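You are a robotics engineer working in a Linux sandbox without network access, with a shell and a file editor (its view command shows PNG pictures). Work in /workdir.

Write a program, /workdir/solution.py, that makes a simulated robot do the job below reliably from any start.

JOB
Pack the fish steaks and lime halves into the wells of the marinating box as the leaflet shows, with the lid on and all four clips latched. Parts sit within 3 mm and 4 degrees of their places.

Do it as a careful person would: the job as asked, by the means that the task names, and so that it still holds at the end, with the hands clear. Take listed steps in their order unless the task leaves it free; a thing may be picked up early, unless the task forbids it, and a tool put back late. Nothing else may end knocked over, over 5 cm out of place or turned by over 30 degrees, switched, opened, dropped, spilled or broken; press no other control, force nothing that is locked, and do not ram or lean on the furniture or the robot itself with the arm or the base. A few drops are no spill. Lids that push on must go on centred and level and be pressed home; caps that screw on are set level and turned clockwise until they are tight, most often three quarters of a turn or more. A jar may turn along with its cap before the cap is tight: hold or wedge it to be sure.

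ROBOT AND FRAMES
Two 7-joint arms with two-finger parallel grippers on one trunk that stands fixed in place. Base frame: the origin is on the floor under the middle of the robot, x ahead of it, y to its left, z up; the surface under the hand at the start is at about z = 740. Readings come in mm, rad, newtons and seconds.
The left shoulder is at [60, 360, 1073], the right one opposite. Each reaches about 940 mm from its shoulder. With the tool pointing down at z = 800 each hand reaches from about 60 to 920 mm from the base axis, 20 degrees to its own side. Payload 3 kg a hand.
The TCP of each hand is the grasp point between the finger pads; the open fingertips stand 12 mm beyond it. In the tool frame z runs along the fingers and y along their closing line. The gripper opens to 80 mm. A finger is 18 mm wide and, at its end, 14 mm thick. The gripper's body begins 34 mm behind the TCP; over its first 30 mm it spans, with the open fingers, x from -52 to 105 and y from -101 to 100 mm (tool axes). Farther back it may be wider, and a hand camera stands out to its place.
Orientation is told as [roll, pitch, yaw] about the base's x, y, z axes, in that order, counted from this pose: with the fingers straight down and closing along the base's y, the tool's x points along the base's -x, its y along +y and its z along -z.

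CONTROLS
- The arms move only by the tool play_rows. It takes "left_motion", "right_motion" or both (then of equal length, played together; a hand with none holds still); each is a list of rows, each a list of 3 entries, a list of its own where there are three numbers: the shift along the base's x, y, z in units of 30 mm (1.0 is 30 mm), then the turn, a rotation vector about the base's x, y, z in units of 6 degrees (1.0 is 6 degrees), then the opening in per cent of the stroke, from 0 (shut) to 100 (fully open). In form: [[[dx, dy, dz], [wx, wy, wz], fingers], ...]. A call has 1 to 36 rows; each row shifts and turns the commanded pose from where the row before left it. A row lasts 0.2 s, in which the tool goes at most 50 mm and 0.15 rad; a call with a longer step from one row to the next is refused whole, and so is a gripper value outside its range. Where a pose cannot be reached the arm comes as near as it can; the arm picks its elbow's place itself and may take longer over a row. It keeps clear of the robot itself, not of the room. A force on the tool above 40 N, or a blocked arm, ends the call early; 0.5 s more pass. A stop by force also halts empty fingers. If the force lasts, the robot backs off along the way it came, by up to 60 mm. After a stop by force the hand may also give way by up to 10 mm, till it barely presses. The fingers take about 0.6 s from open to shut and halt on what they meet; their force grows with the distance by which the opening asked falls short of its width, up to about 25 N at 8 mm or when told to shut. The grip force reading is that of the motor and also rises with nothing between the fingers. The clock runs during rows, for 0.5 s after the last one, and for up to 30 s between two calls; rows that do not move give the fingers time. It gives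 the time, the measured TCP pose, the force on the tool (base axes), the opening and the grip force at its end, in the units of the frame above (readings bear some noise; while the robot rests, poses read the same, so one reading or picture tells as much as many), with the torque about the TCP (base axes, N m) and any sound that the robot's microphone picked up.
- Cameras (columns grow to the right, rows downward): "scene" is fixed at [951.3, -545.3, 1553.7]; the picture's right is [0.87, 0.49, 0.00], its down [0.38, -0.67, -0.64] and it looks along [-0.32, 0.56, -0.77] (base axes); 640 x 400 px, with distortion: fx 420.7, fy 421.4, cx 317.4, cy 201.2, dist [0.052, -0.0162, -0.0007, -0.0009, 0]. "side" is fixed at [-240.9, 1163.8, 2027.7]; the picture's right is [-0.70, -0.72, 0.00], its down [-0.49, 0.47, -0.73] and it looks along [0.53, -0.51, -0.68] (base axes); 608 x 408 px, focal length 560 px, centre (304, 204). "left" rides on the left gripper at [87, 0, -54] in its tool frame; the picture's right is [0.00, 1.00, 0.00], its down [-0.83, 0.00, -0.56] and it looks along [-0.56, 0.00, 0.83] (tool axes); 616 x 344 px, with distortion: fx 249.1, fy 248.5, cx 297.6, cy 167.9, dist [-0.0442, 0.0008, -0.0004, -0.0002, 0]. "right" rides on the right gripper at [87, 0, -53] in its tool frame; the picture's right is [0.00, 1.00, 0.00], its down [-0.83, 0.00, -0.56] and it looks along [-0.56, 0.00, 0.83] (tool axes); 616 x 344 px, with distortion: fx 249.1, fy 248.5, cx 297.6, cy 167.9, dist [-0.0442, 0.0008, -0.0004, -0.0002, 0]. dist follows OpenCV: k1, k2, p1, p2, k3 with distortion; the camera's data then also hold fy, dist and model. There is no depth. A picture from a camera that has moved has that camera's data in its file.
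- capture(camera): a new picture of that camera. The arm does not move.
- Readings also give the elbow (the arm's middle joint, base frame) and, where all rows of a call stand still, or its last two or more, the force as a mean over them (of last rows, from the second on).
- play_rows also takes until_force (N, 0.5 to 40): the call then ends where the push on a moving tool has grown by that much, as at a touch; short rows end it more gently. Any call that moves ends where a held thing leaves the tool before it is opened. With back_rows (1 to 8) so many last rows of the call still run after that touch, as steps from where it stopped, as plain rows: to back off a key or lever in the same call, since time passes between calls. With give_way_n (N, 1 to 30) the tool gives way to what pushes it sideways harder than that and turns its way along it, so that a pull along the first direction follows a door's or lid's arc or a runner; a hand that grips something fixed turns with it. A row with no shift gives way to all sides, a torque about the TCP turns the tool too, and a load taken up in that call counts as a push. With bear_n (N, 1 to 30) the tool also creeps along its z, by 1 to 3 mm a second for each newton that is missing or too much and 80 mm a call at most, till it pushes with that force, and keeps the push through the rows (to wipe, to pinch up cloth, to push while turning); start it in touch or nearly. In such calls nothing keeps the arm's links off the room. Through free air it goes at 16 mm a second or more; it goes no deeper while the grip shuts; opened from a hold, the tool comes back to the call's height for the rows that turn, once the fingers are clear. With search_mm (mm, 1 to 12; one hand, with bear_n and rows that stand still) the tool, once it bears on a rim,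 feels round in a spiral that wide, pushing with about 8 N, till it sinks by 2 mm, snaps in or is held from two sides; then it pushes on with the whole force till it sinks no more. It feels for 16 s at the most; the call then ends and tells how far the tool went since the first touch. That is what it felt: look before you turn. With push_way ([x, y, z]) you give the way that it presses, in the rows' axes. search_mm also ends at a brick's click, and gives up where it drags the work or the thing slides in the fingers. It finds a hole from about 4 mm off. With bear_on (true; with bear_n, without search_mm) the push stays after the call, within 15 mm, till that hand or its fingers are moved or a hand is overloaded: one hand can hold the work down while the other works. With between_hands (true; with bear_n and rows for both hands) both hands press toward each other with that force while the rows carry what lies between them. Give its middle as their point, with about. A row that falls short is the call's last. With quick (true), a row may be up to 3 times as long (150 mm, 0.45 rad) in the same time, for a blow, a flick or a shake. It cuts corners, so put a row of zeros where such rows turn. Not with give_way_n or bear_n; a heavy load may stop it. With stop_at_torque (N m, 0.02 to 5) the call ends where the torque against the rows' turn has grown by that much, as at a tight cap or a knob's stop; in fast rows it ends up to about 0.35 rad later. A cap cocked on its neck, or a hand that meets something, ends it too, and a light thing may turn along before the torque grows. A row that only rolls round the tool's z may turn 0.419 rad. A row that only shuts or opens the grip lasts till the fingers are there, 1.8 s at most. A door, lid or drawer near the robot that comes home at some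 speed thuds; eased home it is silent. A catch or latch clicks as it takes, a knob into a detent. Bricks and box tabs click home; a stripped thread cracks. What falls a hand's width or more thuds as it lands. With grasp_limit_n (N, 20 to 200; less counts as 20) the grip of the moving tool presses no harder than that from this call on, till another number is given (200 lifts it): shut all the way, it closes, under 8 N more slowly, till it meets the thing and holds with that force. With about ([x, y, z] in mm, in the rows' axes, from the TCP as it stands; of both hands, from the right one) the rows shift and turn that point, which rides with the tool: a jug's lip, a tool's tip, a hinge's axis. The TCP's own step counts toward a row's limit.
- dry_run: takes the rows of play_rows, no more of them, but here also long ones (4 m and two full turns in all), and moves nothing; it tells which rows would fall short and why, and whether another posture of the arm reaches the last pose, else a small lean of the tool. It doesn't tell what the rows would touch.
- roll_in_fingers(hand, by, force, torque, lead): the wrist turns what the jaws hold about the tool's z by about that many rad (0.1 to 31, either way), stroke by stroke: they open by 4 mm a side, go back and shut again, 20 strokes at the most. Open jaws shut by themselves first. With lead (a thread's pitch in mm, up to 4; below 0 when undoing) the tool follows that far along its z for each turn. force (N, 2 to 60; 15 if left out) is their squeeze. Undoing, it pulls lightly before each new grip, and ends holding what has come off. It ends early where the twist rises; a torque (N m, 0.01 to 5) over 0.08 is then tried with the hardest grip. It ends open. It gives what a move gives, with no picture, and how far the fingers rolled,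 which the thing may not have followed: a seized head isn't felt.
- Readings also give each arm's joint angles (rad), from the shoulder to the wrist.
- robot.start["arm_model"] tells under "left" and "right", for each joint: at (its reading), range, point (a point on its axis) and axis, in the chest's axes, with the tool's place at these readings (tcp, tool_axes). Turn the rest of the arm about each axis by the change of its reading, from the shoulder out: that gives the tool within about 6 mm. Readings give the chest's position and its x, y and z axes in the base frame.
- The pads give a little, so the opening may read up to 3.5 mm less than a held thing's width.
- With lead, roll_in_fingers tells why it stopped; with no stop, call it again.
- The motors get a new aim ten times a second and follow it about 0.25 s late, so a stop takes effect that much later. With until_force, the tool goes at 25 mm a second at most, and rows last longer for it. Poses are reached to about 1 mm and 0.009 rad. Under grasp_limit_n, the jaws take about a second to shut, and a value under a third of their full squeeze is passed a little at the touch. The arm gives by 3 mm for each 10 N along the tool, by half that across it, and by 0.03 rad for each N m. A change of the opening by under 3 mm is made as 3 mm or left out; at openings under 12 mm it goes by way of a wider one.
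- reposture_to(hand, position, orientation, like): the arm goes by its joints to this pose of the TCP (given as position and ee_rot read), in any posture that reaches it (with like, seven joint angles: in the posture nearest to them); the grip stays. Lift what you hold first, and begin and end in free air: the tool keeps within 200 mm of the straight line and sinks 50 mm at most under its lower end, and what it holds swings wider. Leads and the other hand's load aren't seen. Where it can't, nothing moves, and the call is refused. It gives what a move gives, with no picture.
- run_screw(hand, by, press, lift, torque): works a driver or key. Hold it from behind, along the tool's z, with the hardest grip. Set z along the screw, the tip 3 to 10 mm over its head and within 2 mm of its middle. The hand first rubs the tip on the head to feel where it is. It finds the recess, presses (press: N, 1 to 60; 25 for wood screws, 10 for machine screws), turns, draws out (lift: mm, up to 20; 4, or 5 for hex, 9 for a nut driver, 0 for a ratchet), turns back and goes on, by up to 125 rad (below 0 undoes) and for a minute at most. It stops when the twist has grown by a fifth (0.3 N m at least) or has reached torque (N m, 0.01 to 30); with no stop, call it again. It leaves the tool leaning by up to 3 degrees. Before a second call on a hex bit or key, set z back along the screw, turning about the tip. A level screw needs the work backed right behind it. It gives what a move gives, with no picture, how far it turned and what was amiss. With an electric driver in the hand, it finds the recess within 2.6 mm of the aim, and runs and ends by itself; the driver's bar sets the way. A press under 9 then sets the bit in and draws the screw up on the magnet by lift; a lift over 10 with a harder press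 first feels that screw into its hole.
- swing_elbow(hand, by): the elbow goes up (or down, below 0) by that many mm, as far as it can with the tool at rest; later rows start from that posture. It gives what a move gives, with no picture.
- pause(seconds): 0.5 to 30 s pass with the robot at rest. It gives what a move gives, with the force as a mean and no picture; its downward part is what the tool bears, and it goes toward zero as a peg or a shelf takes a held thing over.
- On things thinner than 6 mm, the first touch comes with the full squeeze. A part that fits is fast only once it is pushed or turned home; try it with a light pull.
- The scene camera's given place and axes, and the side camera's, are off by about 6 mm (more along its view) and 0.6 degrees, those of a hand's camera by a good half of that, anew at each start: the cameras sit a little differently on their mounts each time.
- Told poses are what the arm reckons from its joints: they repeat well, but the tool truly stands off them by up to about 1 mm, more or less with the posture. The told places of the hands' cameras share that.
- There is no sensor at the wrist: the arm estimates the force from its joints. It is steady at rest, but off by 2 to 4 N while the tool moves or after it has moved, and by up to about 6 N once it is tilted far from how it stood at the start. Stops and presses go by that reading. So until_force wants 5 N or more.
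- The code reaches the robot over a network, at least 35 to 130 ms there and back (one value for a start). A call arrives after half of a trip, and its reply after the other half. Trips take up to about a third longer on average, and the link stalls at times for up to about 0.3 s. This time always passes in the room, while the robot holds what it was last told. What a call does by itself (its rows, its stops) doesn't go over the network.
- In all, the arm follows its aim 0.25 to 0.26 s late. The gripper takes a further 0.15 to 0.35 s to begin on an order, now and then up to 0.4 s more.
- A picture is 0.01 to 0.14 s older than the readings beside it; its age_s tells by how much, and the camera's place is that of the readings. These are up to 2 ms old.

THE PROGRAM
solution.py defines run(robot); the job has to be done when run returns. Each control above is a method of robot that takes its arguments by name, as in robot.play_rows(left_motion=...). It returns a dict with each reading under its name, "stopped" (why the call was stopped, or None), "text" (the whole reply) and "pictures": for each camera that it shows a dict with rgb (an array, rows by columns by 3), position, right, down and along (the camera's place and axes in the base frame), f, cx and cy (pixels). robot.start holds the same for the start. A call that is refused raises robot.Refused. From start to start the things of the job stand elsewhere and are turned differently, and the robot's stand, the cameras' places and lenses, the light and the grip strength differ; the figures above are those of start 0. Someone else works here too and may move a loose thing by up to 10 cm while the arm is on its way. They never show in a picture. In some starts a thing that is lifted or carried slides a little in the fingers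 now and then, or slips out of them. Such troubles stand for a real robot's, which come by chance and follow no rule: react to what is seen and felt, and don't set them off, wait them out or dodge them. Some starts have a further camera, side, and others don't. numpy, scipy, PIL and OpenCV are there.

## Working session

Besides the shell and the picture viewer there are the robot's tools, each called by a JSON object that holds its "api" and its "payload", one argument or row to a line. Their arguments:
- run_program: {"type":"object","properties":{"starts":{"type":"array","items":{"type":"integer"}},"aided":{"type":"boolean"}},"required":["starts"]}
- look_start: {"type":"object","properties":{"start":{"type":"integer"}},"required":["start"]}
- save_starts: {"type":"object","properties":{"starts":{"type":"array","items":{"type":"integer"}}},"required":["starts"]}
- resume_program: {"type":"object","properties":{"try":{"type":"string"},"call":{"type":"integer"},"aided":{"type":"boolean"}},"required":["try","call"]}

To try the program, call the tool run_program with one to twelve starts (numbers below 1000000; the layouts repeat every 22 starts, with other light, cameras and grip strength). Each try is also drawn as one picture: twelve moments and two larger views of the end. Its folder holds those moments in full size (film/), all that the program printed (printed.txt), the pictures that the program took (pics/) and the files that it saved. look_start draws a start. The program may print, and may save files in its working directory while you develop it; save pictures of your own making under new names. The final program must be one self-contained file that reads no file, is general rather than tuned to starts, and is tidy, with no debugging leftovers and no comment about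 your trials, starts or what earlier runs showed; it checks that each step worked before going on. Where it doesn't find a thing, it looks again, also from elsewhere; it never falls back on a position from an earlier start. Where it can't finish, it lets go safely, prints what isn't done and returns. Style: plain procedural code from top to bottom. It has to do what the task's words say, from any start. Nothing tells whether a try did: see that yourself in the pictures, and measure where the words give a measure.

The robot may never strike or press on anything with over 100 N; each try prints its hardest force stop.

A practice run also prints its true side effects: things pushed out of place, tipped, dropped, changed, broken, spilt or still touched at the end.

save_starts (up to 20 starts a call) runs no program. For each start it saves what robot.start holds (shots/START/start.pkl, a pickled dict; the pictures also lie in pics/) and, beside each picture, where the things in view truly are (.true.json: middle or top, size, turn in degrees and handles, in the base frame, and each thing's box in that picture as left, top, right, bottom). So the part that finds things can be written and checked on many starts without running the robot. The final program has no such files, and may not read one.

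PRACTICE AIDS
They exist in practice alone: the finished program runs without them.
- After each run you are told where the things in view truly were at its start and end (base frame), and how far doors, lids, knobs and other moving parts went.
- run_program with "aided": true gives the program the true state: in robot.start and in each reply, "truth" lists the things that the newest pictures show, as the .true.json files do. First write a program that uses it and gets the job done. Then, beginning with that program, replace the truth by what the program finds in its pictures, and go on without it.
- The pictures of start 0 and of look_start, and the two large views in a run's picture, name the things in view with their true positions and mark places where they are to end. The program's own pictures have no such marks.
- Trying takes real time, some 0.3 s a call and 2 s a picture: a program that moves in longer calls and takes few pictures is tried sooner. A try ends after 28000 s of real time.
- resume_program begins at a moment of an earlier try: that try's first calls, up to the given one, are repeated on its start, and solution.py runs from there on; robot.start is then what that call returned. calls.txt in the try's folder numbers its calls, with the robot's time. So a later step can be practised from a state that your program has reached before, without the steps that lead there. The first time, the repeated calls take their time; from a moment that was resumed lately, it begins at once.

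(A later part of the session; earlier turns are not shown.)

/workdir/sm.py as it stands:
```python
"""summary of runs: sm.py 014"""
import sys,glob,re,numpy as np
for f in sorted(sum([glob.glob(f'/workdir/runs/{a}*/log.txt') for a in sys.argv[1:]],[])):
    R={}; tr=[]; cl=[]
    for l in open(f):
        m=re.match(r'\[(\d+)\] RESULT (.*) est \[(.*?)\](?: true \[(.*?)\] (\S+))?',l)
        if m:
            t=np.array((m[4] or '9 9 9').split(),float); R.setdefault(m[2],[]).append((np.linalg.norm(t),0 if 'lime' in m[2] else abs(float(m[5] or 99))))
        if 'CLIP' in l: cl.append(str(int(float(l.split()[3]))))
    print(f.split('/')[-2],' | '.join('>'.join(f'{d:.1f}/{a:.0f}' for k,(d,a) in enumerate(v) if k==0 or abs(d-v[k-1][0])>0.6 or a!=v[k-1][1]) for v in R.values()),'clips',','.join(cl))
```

{"api": "run_program", "payload": {
  "starts": [3,4,6,12,7,21],
  "aided": true
}}

```text
start 3: the program ran to its end; ended at 1010 s after 504 calls; force stops 1, the hardest at 40 N; side effects: none; picture: runs/016_start3/film.png
truly, at the start (base frame, mm): steel marinating box middle [681.0, 160.0, 773.0], turned 11.0 degrees; white upper deck middle [505.0, 472.0, 755.0], turned 90.0 degrees; clear box lid middle [755.0, 579.0, 756.0], turned 68.0 degrees; turmeric rubbed fish steak middle [462.0, -50.0, 751.0], turned -8.0 degrees; turmeric rubbed fish steak middle [483.0, -203.0, 751.0], turned 19.0 degrees; turmeric rubbed fish steak middle [673.0, -185.0, 751.0], turned 114.0 degrees; turmeric rubbed fish steak middle [715.0, -309.0, 749.0], turned -6.0 degrees; turmeric rubbed fish steak middle [675.0, -70.0, 751.0], turned -160.0 degrees; turmeric rubbed fish steak middle [813.0, -15.0, 749.0], turned -102.0 degrees; turmeric rubbed fish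 steak middle [867.0, -118.0, 749.0], turned -169.0 degrees; turmeric rubbed fish steak middle [586.0, -196.0, 751.0], turned -101.0 degrees; lime half middle [461.0, 162.0, 754.0], turned -89.0 degrees; lime half middle [463.0, 94.0, 754.0], turned -89.0 degrees; left box clip middle [527.0, 129.0, 781.0], turned to 70.0 degrees (shut 0.0, open 70.0); steel fish board middle [610.0, -125.0, 741.0], turned -90.0 degrees; small steel dish middle [462.0, 128.0, 744.0], turned -89.0 degrees
truly, at the end (base frame, mm): steel marinating box middle [679.0, 160.0, 773.0], turned 10.0 degrees; white upper deck middle [680.0, 161.0, 787.0], turned -169.0 degrees; clear box lid middle [680.0, 160.0, 816.0], turned 10.0 degrees; turmeric rubbed fish steak middle [743.0, 216.0, 755.0], turned -169.0 degrees; turmeric rubbed fish steak middle [759.0, 131.0, 755.0], turned 10.0 degrees; turmeric rubbed fish steak middle [743.0, 216.0, 785.0], turned -169.0 degrees; turmeric rubbed fish steak middle [759.0, 133.0, 785.0], turned 11.0 degrees; turmeric rubbed fish steak middle [599.0, 189.0, 755.0], turned 10.0 degrees; turmeric rubbed fish steak middle [603.0, 189.0, 785.0], turned 11.0 degrees; turmeric rubbed fish steak middle [617.0, 107.0, 785.0], turned 11.0 degrees; turmeric rubbed fish steak middle [614.0, 105.0, 755.0], turned -171.0 degrees; lime half middle [671.0, 214.0, 786.0], turned -138.0 degrees; lime half middle [690.0, 107.0, 786.0], turned -49.0 degrees; back box clip middle [662.0, 258.0, 798.0], turned to 0.0 degrees (shut 0.0, open 70.0)
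truly, parts that move: left box clip turns from 0 (shut) to 70 (open) degrees: 70 at the start, 0 to 70 on the way, 0 at the end; front box clip turns from 0 (shut) to 70 (open) degrees: 70 at the start, 0.1 to 70 on the way, 0.1 at the end; back box clip turns from 0 (shut) to 70 (open) degrees: 70 at the start, 0 to 70 on the way, 0 at the end; right box clip turns from 0 (shut) to 70 (open) degrees: 70 at the start, 0 to 70 on the way, 0 at the end
[301] Trouble with the upper steaks: the steak slipped out of the fingers
[502] Done: the clips

start 4: the program ran to its end; ended at 1056 s after 555 calls; force stops 0; side effects: none; picture: runs/016_start4/film.png
truly, at the start (base frame, mm): steel marinating box middle [733.0, 225.0, 773.0], turned -77.0 degrees; white upper deck middle [531.0, 570.0, 755.0], turned 94.0 degrees; clear box lid middle [753.0, 531.0, 756.0], turned -93.0 degrees; turmeric rubbed fish steak middle [547.0, -119.0, 751.0], turned 117.0 degrees; turmeric rubbed fish steak middle [446.0, -271.0, 751.0], turned 54.0 degrees; turmeric rubbed fish steak middle [814.0, 28.0, 749.0], turned -175.0 degrees; turmeric rubbed fish steak middle [643.0, -327.0, 750.0], turned 52.0 degrees; turmeric rubbed fish steak middle [628.0, -92.0, 751.0], turned -99.0 degrees; turmeric rubbed fish steak middle [841.0, -111.0, 749.0], turned 79.0 degrees; turmeric rubbed fish steak middle [719.0, -133.0, 751.0], turned -81.0 degrees; turmeric rubbed fish steak middle [753.0, -232.0, 751.0], turned 161.0 degrees; lime half middle [474.0, 73.0, 754.0], turned -83.0 degrees; lime half middle [482.0, 5.0, 754.0], turned -83.0 degrees; front box clip middle [614.0, 198.0, 781.0], turned to 70.0 degrees (shut 0.0, open 70.0); steel fish board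 middle [599.0, -189.0, 741.0], turned -90.0 degrees; left box clip middle [698.0, 378.0, 781.0], turned to 70.0 degrees (shut 0.0, open 70.0)
truly, at the end (base frame, mm): steel marinating box middle [733.0, 225.0, 773.0], turned -77.0 degrees; white upper deck middle [733.0, 225.0, 787.0], turned 102.0 degrees; clear box lid middle [753.0, 531.0, 756.0], turned -93.0 degrees; turmeric rubbed fish steak middle [676.0, 287.0, 755.0], turned 103.0 degrees; turmeric rubbed fish steak middle [708.0, 144.0, 755.0], turned 102.0 degrees; turmeric rubbed fish steak middle [789.0, 162.0, 785.0], turned -82.0 degrees; turmeric rubbed fish steak middle [676.0, 287.0, 785.0], turned -78.0 degrees; turmeric rubbed fish steak middle [759.0, 305.0, 755.0], turned -77.0 degrees; turmeric rubbed fish steak middle [707.0, 145.0, 785.0], turned -78.0 degrees; turmeric rubbed fish steak middle [790.0, 163.0, 755.0], turned -78.0 degrees; turmeric rubbed fish steak middle [758.0, 305.0, 785.0], turned 103.0 degrees; lime half middle [679.0, 214.0, 786.0], turned -161.0 degrees; lime half middle [785.0, 237.0, 786.0], turned 94.0 degrees; left box clip middle [698.0, 378.0, 781.0], turned to 70.0 degrees (shut 0.0, open 70.0); steel fish board middle [599.0, -189.0, 741.0], turned -90.0 degrees
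truly, parts that move: front box clip turns from 0 (shut) to 70 (open) degrees: 70 at the start, 70 to 70 on the way, 70 at the end; left box clip turns from 0 (shut) to 70 (open) degrees: 70 at the start, 70 to 70 on the way, 70 at the end; right box clip turns from 0 (shut) to 70 (open) degrees: 70 at the start, 70 to 70 on the way, 70 at the end; back box clip turns from 0 (shut) to 70 (open) degrees: 70 at the start, 70 to 70 on the way, 70 at the end
[103] Trouble with the lower steaks: stopped in row 8 (left hand): the held thing left the tool; the commanded 
[320] Trouble with the upper steaks: the fingers met something on the way to the steak
[398] Trouble with the upper steaks: the steak slipped out of the fingers
[453] Trouble with the upper steaks: the steak does not sit in its place
[473] Trouble with the upper steaks: the steak does not sit in its place
[493] Trouble with the upper steaks: the steak does not sit in its place
[513] Trouble with the upper steaks: the steak does not sit in its place
[533] Trouble with the upper steaks: the steak does not sit in its place
[553] Trouble with the upper steaks: the steak does not sit in its place
[553] Giving up: too many troubles with the upper steaks. Not done: the upper steaks, the lid, the clips

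start 6: the program ran to its end; ended at 692 s after 216 calls; force stops 0; side effects: mb deck is still touched; picture: runs/016_start6/film.png
truly, at the start (base frame, mm): steel marinating box middle [701.0, 174.0, 773.0], turned 92.0 degrees; white upper deck middle [596.0, 571.0, 755.0], turned 87.0 degrees; clear box lid middle [878.0, 607.0, 756.0], turned 44.0 degrees; turmeric rubbed fish steak middle [671.0, -318.0, 749.0], turned 18.0 degrees; turmeric rubbed fish steak middle [551.0, -270.0, 750.0], turned 85.0 degrees; turmeric rubbed fish steak middle [866.0, -42.0, 749.0], turned -55.0 degrees; turmeric rubbed fish steak middle [533.0, -40.0, 751.0], turned 7.0 degrees; turmeric rubbed fish steak middle [928.0, -226.0, 749.0], turned -116.0 degrees; turmeric rubbed fish steak middle [731.0, -169.0, 751.0], turned 80.0 degrees; turmeric rubbed fish steak middle [780.0, -70.0, 751.0], turned -81.0 degrees; turmeric rubbed fish steak middle [503.0, -148.0, 751.0], turned -58.0 degrees; lime half middle [544.0, 153.0, 754.0], turned -96.0 degrees; lime half middle [538.0, 85.0, 754.0], turned -96.0 degrees; back box clip middle [579.0, 169.0, 781.0], turned to 70.0 degrees (shut 0.0, open 70.0); steel fish board middle [660.0, -125.0, 741.0], turned -90.0 degrees; right box clip middle [694.0, 330.0, 781.0], turned to 70.0 degrees (shut 0.0, open 70.0)
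truly, at the end (base frame, mm): steel marinating box middle [701.0, 174.0, 773.0], turned 92.0 degrees; white upper deck middle [697.0, 172.0, 837.0], turned 96.0 degrees; clear box lid middle [878.0, 607.0, 756.0], turned 44.0 degrees; turmeric rubbed fish steak middle [671.0, -318.0, 749.0], turned 18.0 degrees; turmeric rubbed fish steak middle [866.0, -42.0, 749.0], turned -55.0 degrees; turmeric rubbed fish steak middle [654.0, 245.0, 755.0], turned 93.0 degrees; turmeric rubbed fish steak middle [928.0, -226.0, 749.0], turned -116.0 degrees; turmeric rubbed fish steak middle [731.0, -169.0, 751.0], turned 80.0 degrees; turmeric rubbed fish steak middle [748.0, 102.0, 755.0], turned -88.0 degrees; turmeric rubbed fish steak middle [740.0, 248.0, 755.0], turned -87.0 degrees; lime half middle [544.0, 153.0, 754.0], turned -96.0 degrees; lime half middle [538.0, 85.0, 754.0], turned -96.0 degrees; back box clip middle [579.0, 169.0, 781.0], turned to 70.0 degrees (shut 0.0, open 70.0); front box clip middle [822.0, 179.0, 781.0], turned to 70.0 degrees (shut 0.0, open 70.0); left box clip middle [707.0, 17.0, 781.0], turned to 70.0 degrees (shut 0.0, open 70.0); right box clip middle [694.0, 331.0, 781.0], turned to 70.0 degrees (shut 0.0, open 70.0)
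truly, parts that move: back box clip turns from 0 (shut) to 70 (open) degrees: 70 at the start, 70 to 70 on the way, 70 at the end; right box clip turns from 0 (shut) to 70 (open) degrees: 70 at the start, 70 to 70 on the way, 70 at the end; left box clip turns from 0 (shut) to 70 (open) degrees: 70 at the start, 70 to 70 on the way, 70 at the end; front box clip turns from 0 (shut) to 70 (open) degrees: 70 at the start, 70 to 70 on the way, 70 at the end
[206] Trouble with the deck: the deck does not go into the box
[207] Trouble with the deck: there is no free place for the deck
[208] Trouble with the deck: there is no free place for the deck
[209] Trouble with the deck: there is no free place for the deck
[210] Trouble with the deck: there is no free place for the deck
[210] Giving up: too many troubles with the deck. Not done: the deck, the lime halves, the upper steaks, the li
[211] Trouble with the hands: there is no free place for the deck
[212] Trouble with the hands: there is no free place for the deck
[213] Trouble with the hands: there is no free place for the deck
[214] Trouble with the hands: there is no free place for the deck
[215] Trouble with the hands: there is no free place for the deck
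[216] Trouble with the hands: there is no free place for the deck
[216] Not done: bringing the hands clear

start 12: the program ran to its end; ended at 1007 s after 529 calls; force stops 0; side effects: none; picture: runs/016_start12/film.png
truly, at the start (base frame, mm): steel marinating box middle [630.0, 326.0, 773.0], turned -91.0 degrees; white upper deck middle [560.0, 639.0, 755.0], turned -84.0 degrees; clear box lid middle [848.0, 748.0, 756.0], turned -3.0 degrees; turmeric rubbed fish steak middle [693.0, -39.0, 751.0], turned 86.0 degrees; turmeric rubbed fish steak middle [464.0, -96.0, 751.0], turned 121.0 degrees; turmeric rubbed fish steak middle [630.0, 69.0, 751.0], turned 162.0 degrees; turmeric rubbed fish steak middle [564.0, -141.0, 750.0], turned 82.0 degrees; turmeric rubbed fish steak middle [876.0, -17.0, 749.0], turned 34.0 degrees; turmeric rubbed fish steak middle [579.0, -50.0, 751.0], turned 149.0 degrees; turmeric rubbed fish steak middle [785.0, 262.0, 749.0], turned 56.0 degrees; turmeric rubbed fish steak middle [740.0, 53.0, 751.0], turned -20.0 degrees; lime half middle [480.0, 239.0, 754.0], turned -90.0 degrees; lime half middle [480.0, 171.0, 754.0], turned -90.0 degrees; front box clip middle [508.0, 328.0, 781.0], turned to 70.0 degrees (shut 0.0, open 70.0); steel fish board middle [605.0, -12.0, 741.0], turned -93.0 degrees; left box clip middle [633.0, 483.0, 781.0], turned to 70.0 degrees (shut 0.0, open 70.0)
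truly, at the end (base frame, mm): steel marinating box middle [629.0, 325.0, 773.0], turned -91.0 degrees; white upper deck middle [629.0, 326.0, 787.0], turned -91.0 degrees; clear box lid middle [629.0, 326.0, 816.0], turned 89.0 degrees; turmeric rubbed fish steak middle [589.0, 400.0, 785.0], turned -91.0 degrees; turmeric rubbed fish steak middle [588.0, 399.0, 755.0], turned 89.0 degrees; turmeric rubbed fish steak middle [673.0, 399.0, 785.0], turned -92.0 degrees; turmeric rubbed fish steak middle [586.0, 254.0, 755.0], turned 90.0 degrees; turmeric rubbed fish steak middle [670.0, 252.0, 785.0], turned 89.0 degrees; turmeric rubbed fish steak middle [672.0, 399.0, 755.0], turned -91.0 degrees; turmeric rubbed fish steak middle [587.0, 254.0, 785.0], turned 89.0 degrees; turmeric rubbed fish steak middle [670.0, 252.0, 755.0], turned -90.0 degrees; lime half middle [574.0, 328.0, 786.0], turned -123.0 degrees; lime half middle [684.0, 325.0, 786.0], turned 88.0 degrees; left box clip middle [630.0, 459.0, 798.0], turned to 0.0 degrees (shut 0.0, open 70.0); front box clip middle [530.0, 326.0, 798.0], turned to 0.0 degrees (shut 0.0, open 70.0); small steel dish middle [480.0, 205.0, 744.0], turned -90.0 degrees
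truly, parts that move: front box clip turns from 0 (shut) to 70 (open) degrees: 70 at the start, 0 to 70 on the way, 0 at the end; left box clip turns from 0 (shut) to 70 (open) degrees: 70 at the start, 0 to 70 on the way, 0 at the end; back box clip turns from 0 (shut) to 70 (open) degrees: 70 at the start, 0.1 to 70 on the way, 0.1 at the end; right box clip turns from 0 (shut) to 70 (open) degrees: 70 at the start, 0 to 70 on the way, 0 at the end
[215] Trouble with the lime halves: the lime sits askew in the fingers
[527] Done: the clips

start 7: the program ran to its end; ended at 943 s after 480 calls; force stops 0; side effects: none; picture: runs/016_start7/film.png
truly, at the start (base frame, mm): steel marinating box middle [742.0, 238.0, 773.0], turned -145.0 degrees; white upper deck middle [601.0, 555.0, 755.0], turned -97.0 degrees; clear box lid middle [880.0, 667.0, 756.0], turned 80.0 degrees; turmeric rubbed fish steak middle [530.0, -233.0, 750.0], turned -174.0 degrees; turmeric rubbed fish steak middle [495.0, -123.0, 751.0], turned -10.0 degrees; turmeric rubbed fish steak middle [608.0, -35.0, 751.0], turned -90.0 degrees; turmeric rubbed fish steak middle [700.0, -34.0, 751.0], turned 97.0 degrees; turmeric rubbed fish steak middle [480.0, -27.0, 751.0], turned -79.0 degrees; turmeric rubbed fish steak middle [887.0, -75.0, 749.0], turned 82.0 degrees; turmeric rubbed fish steak middle [785.0, 31.0, 751.0], turned 6.0 degrees; turmeric rubbed fish steak middle [724.0, -177.0, 751.0], turned -124.0 degrees; lime half middle [517.0, 230.0, 754.0], turned -85.0 degrees; lime half middle [522.0, 162.0, 754.0], turned -85.0 degrees; steel fish board middle [651.0, -90.0, 741.0], turned -87.0 degrees; small steel dish middle [520.0, 196.0, 744.0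], turned -85.0 degrees; right box clip middle [614.0, 147.0, 781.0], turned to 70.0 degrees (shut 0.0, open 70.0)
truly, at the end (base frame, mm): steel marinating box middle [741.0, 239.0, 773.0], turned -145.0 degrees; white upper deck middle [741.0, 240.0, 787.0], turned -145.0 degrees; clear box lid middle [741.0, 239.0, 816.0], turned 35.0 degrees; turmeric rubbed fish steak middle [776.0, 316.0, 785.0], turned -144.0 degrees; turmeric rubbed fish steak middle [825.0, 247.0, 755.0], turned 36.0 degrees; turmeric rubbed fish steak middle [656.0, 231.0, 755.0], turned -145.0 degrees; turmeric rubbed fish steak middle [706.0, 161.0, 755.0], turned 35.0 degrees; turmeric rubbed fish steak middle [776.0, 316.0, 755.0], turned 35.0 degrees; turmeric rubbed fish steak middle [705.0, 164.0, 785.0], turned 35.0 degrees; turmeric rubbed fish steak middle [656.0, 232.0, 785.0], turned 35.0 degrees; turmeric rubbed fish steak middle [825.0, 247.0, 785.0], turned -145.0 degrees; lime half middle [709.0, 284.0, 786.0], turned 10.0 degrees; lime half middle [773.0, 194.0, 786.0], turned -125.0 degrees; front box clip middle [684.0, 319.0, 798.0], turned to 0.0 degrees (shut 0.0, open 70.0)
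truly, parts that move: right box clip turns from 0 (shut) to 70 (open) degrees: 70 at the start, 0 to 70 on the way, 0 at the end; front box clip turns from 0 (shut) to 70 (open) degrees: 70 at the start, 0 to 70 on the way, 0 at the end; left box clip turns from 0 (shut) to 70 (open) degrees: 70 at the start, 0 to 70 on the way, 0 at the end; back box clip turns from 0 (shut) to 70 (open) degrees: 70 at the start, 0.1 to 70 on the way, 0.1 at the end
[478] Done: the clips

start 21: the program ran to its end; ended at 642 s after 384 calls; force stops 0; side effects: none; picture: runs/016_start21/film.png
truly, at the start (base frame, mm): steel marinating box middle [720.0, 316.0, 773.0], turned 179.0 degrees; white upper deck middle [655.0, 605.0, 755.0], turned -77.0 degrees; clear box lid middle [903.0, 637.0, 756.0], turned -87.0 degrees; turmeric rubbed fish steak middle [620.0, -239.0, 749.0], turned 160.0 degrees; turmeric rubbed fish steak middle [814.0, 38.0, 751.0], turned 81.0 degrees; turmeric rubbed fish steak middle [719.0, -181.0, 749.0], turned -2.0 degrees; turmeric rubbed fish steak middle [620.0, -80.0, 751.0], turned -98.0 degrees; turmeric rubbed fish steak middle [696.0, 68.0, 751.0], turned 18.0 degrees; turmeric rubbed fish steak middle [700.0, -81.0, 751.0], turned -95.0 degrees; turmeric rubbed fish steak middle [490.0, 35.0, 751.0], turned -157.0 degrees; turmeric rubbed fish steak middle [810.0, -133.0, 751.0], turned -71.0 degrees; lime half middle [510.0, 224.0, 754.0], turned -85.0 degrees; lime half middle [517.0, 156.0, 754.0], turned -85.0 degrees; right box clip middle [563.0, 319.0, 781.0], turned to 70.0 degrees (shut 0.0, open 70.0); small steel dish middle [514.0, 190.0, 744.0], turned -85.0 degrees; back box clip middle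 [718.0, 194.0, 781.0], turned to 70.0 degrees (shut 0.0, open 70.0)
truly, at the end (base frame, mm): steel marinating box middle [720.0, 316.0, 773.0], turned 179.0 degrees; white upper deck middle [720.0, 316.0, 787.0], turned -1.0 degrees; clear box lid middle [903.0, 637.0, 756.0], turned -87.0 degrees; turmeric rubbed fish steak middle [645.0, 275.0, 785.0], turned 0.0 degrees; turmeric rubbed fish steak middle [814.0, 38.0, 751.0], turned 82.0 degrees; turmeric rubbed fish steak middle [719.0, -181.0, 749.0], turned -2.0 degrees; turmeric rubbed fish steak middle [794.0, 271.0, 755.0], turned -2.0 degrees; turmeric rubbed fish steak middle [647.0, 360.0, 755.0], turned -1.0 degrees; turmeric rubbed fish steak middle [795.0, 357.0, 755.0], turned -1.0 degrees; turmeric rubbed fish steak middle [646.0, 275.0, 755.0], turned 179.0 degrees; turmeric rubbed fish steak middle [810.0, -133.0, 751.0], turned -71.0 degrees; lime half middle [719.0, 261.0, 786.0], turned -175.0 degrees; lime half middle [720.0, 371.0, 786.0], turned 95.0 degrees; right box clip middle [563.0, 319.0, 781.0], turned to 70.0 degrees (shut 0.0, open 70.0); front box clip middle [722.0, 437.0, 781.0], turned to 70.0 degrees (shut 0.0, open 70.0)
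truly, parts that move: right box clip turns from 0 (shut) to 70 (open) degrees: 70 at the start, 70 to 70 on the way, 70 at the end; back box clip turns from 0 (shut) to 70 (open) degrees: 70 at the start, 70 to 70 on the way, 70 at the end; front box clip turns from 0 (shut) to 70 (open) degrees: 70 at the start, 70 to 70 on the way, 70 at the end; left box clip turns from 0 (shut) to 70 (open) degrees: 70 at the start, 70 to 70 on the way, 70 at the end
[242] Trouble with the upper steaks: the steak does not sit in its place
[262] Trouble with the upper steaks: the steak does not sit in its place
[282] Trouble with the upper steaks: the steak does not sit in its place
[302] Trouble with the upper steaks: the steak does not sit in its place
[322] Trouble with the upper steaks: the steak does not sit in its place
[342] Trouble with the upper steaks: the steak does not sit in its place
[362] Trouble with the upper steaks: the steak does not sit in its place
[382] Trouble with the upper steaks: the steak does not sit in its place
[382] Giving up: too many troubles with the upper steaks. Not done: the upper steaks, the lid, the clips
```

```bash
cd /workdir; python3 sm.py 016; grep -h FALLEN runs/016*/log.txt | sed 's/  */ /g'
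```

```text
016_start12 0.3/0 | 2.7/1>2.0/0>1.0/0 | 0.4/0>1.6/0 | 1.2/0 | 1.0/1 | 1.0/0 | 0.0/0 | 1.3/0 | 0.8/1 | 0.4/1 | 1.9/1 | 1.0/0 clips 70,3,70,0,70,2,70,2
016_start21 1.0/0 | 0.7/0 | 2.0/1 | 1.5/0 | 0.0/0 | 0.0/0 | 1.0/0 | 0.9/1 clips 
016_start3 0.7/0 | 1.4/0 | 0.1/0 | 1.1/1 | 1.0/0 | 1.6/0 | 1.6/0 | 1.3/0 | 3.7/1>1.8/1 | 2.8/1 | 1.9/1 | 1.0/1 clips 70,1,70,0,70,0,70,1
016_start4 1.1/0 | 0.7/0 | 0.9/1 | 1.1/1 | 0.0/1 | 1.2/0 | 1.6/0 | 1.1/1 | 1.0/0 | 0.7/1 | 2.0/5 clips 
016_start6 0.6/1 | 1.1/1 | 1.4/1 | 1.3/0 clips 
016_start7 1.6/1>0.8/1 | 0.8/1 | 0.9/0 | 0.7/0 | 1.0/0 | 1.1/0 | 0.2/0 | 1.5/1 | 0.8/0 | 1.6/0 | 2.6/0 | 1.0/0 clips 70,0,70,3,70,1,70,1
[373] FALLEN steak 0.99 [800.4 -29.5 739.8 27.1 9.6 16.3] ERR [-1.1 2. -0.7] -5.9 tilt 0.0
[250] FALLEN steak 0.93 [644.9 274.8 773.7 1.1 2. 0.2] ERR [-0.1 -0.5 -2.3] 1.1 tilt 0.0
[270] FALLEN steak 0.93 [644.7 274.6 775.1 2. 3.1 -1.6] ERR [-0.5 -0.8 -1. ] 2.0 tilt 0.0
[290] FALLEN steak 0.93 [644.7 274.6 773.4 1.1 2.2 0.3] ERR [-0.2 -0.8 -2.6] 1.1 tilt 0.0
[310] FALLEN steak 0.92 [646.2 273.9 776.1 -0.9 0.6 -1.7] ERR [ 1. -1.2 0.1] -0.9 tilt 0.0
[330] FALLEN steak 0.92 [646.7 275.8 770.7 -9.4 2.2 -1.6] ERR [ 1.4 0.4 -5.3] -9.4 tilt 0.0
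[350] FALLEN steak 0.92 [644.7 273.2 772.5 1.4 -4. -0.6] ERR [-0.4 -1.2 -3.5] 1.4 tilt 0.0
[370] FALLEN steak 0.92 [645.9 274.7 772.6 1.4 0.3 -4. ] ERR [ 0.3 -0.4 -3.4] 1.4 tilt 0.0
[310] FALLEN steak 0.98 [674.4 -96.1 738.8 47.3 9.7 16.4] ERR [-2.1 0.4 -3.7] 0.3 tilt 0.0
[111] FALLEN steak 0.97 [537.5 -91.3 738.3 67.4 10.8 9.6] ERR [-1. 0.1 -4. ] -1.6 tilt 0.0
[332] FALLEN steak 0.98 [ 835.6 -112.2 738.8 74.2 -6.2 20.7] ERR [-2.2 -0.3 -1.8] -4.8 tilt 0.0
[382] FALLEN steak 0.98 [739.9 6.3 740.8 -1.3 19.9 11.6] ERR [0.7 3.2 0.1] -7.3 tilt 0.0
[408] FALLEN steak 0.99 [735.6 -1.5 738.2 30.1 19.7 0.9] ERR [ 0.7 2.5 -2.3] 3.1 tilt 0.0
[461] FALLEN steak 0.97 [787.6 162.8 770.4 94.7 1.4 5.3] ERR [-0.6 0.6 -5.6] -3.3 tilt 0.0
[481] FALLEN steak 0.96 [789.3 162.7 773.4 -80.9 3.2 -0.7] ERR [ 0.2 0.2 -2.6] 1.1 tilt 0.0
[501] FALLEN steak 0.96 [790.4 162.9 773.8 -81.2 2. -3.8] ERR [ 0.8 0.5 -2.3] 0.8 tilt 0.0
[521] FALLEN steak 0.96 [788.4 163. 774. -83.2 4.4 2.5] ERR [-0.2 0.3 -2. ] -1.2 tilt 0.0
[541] FALLEN steak 0.96 [791.5 163.2 770.7 97.3 2.1 -4.7] ERR [ 1.8 0.9 -5.3] -0.7 tilt 0.0
[364] FALLEN lid 0.54 [814. 597.6 753.8 -6. 9.1 35.5] ERR [-0.7 4.3 10.6] -88.0 tilt 0.0
[364] FALLEN lid 0.62 [825. 597.7 742.6 82.8 12.1 -3.8] ERR [-0.1 3.3 2.2] 0.8 tilt 0.0
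```

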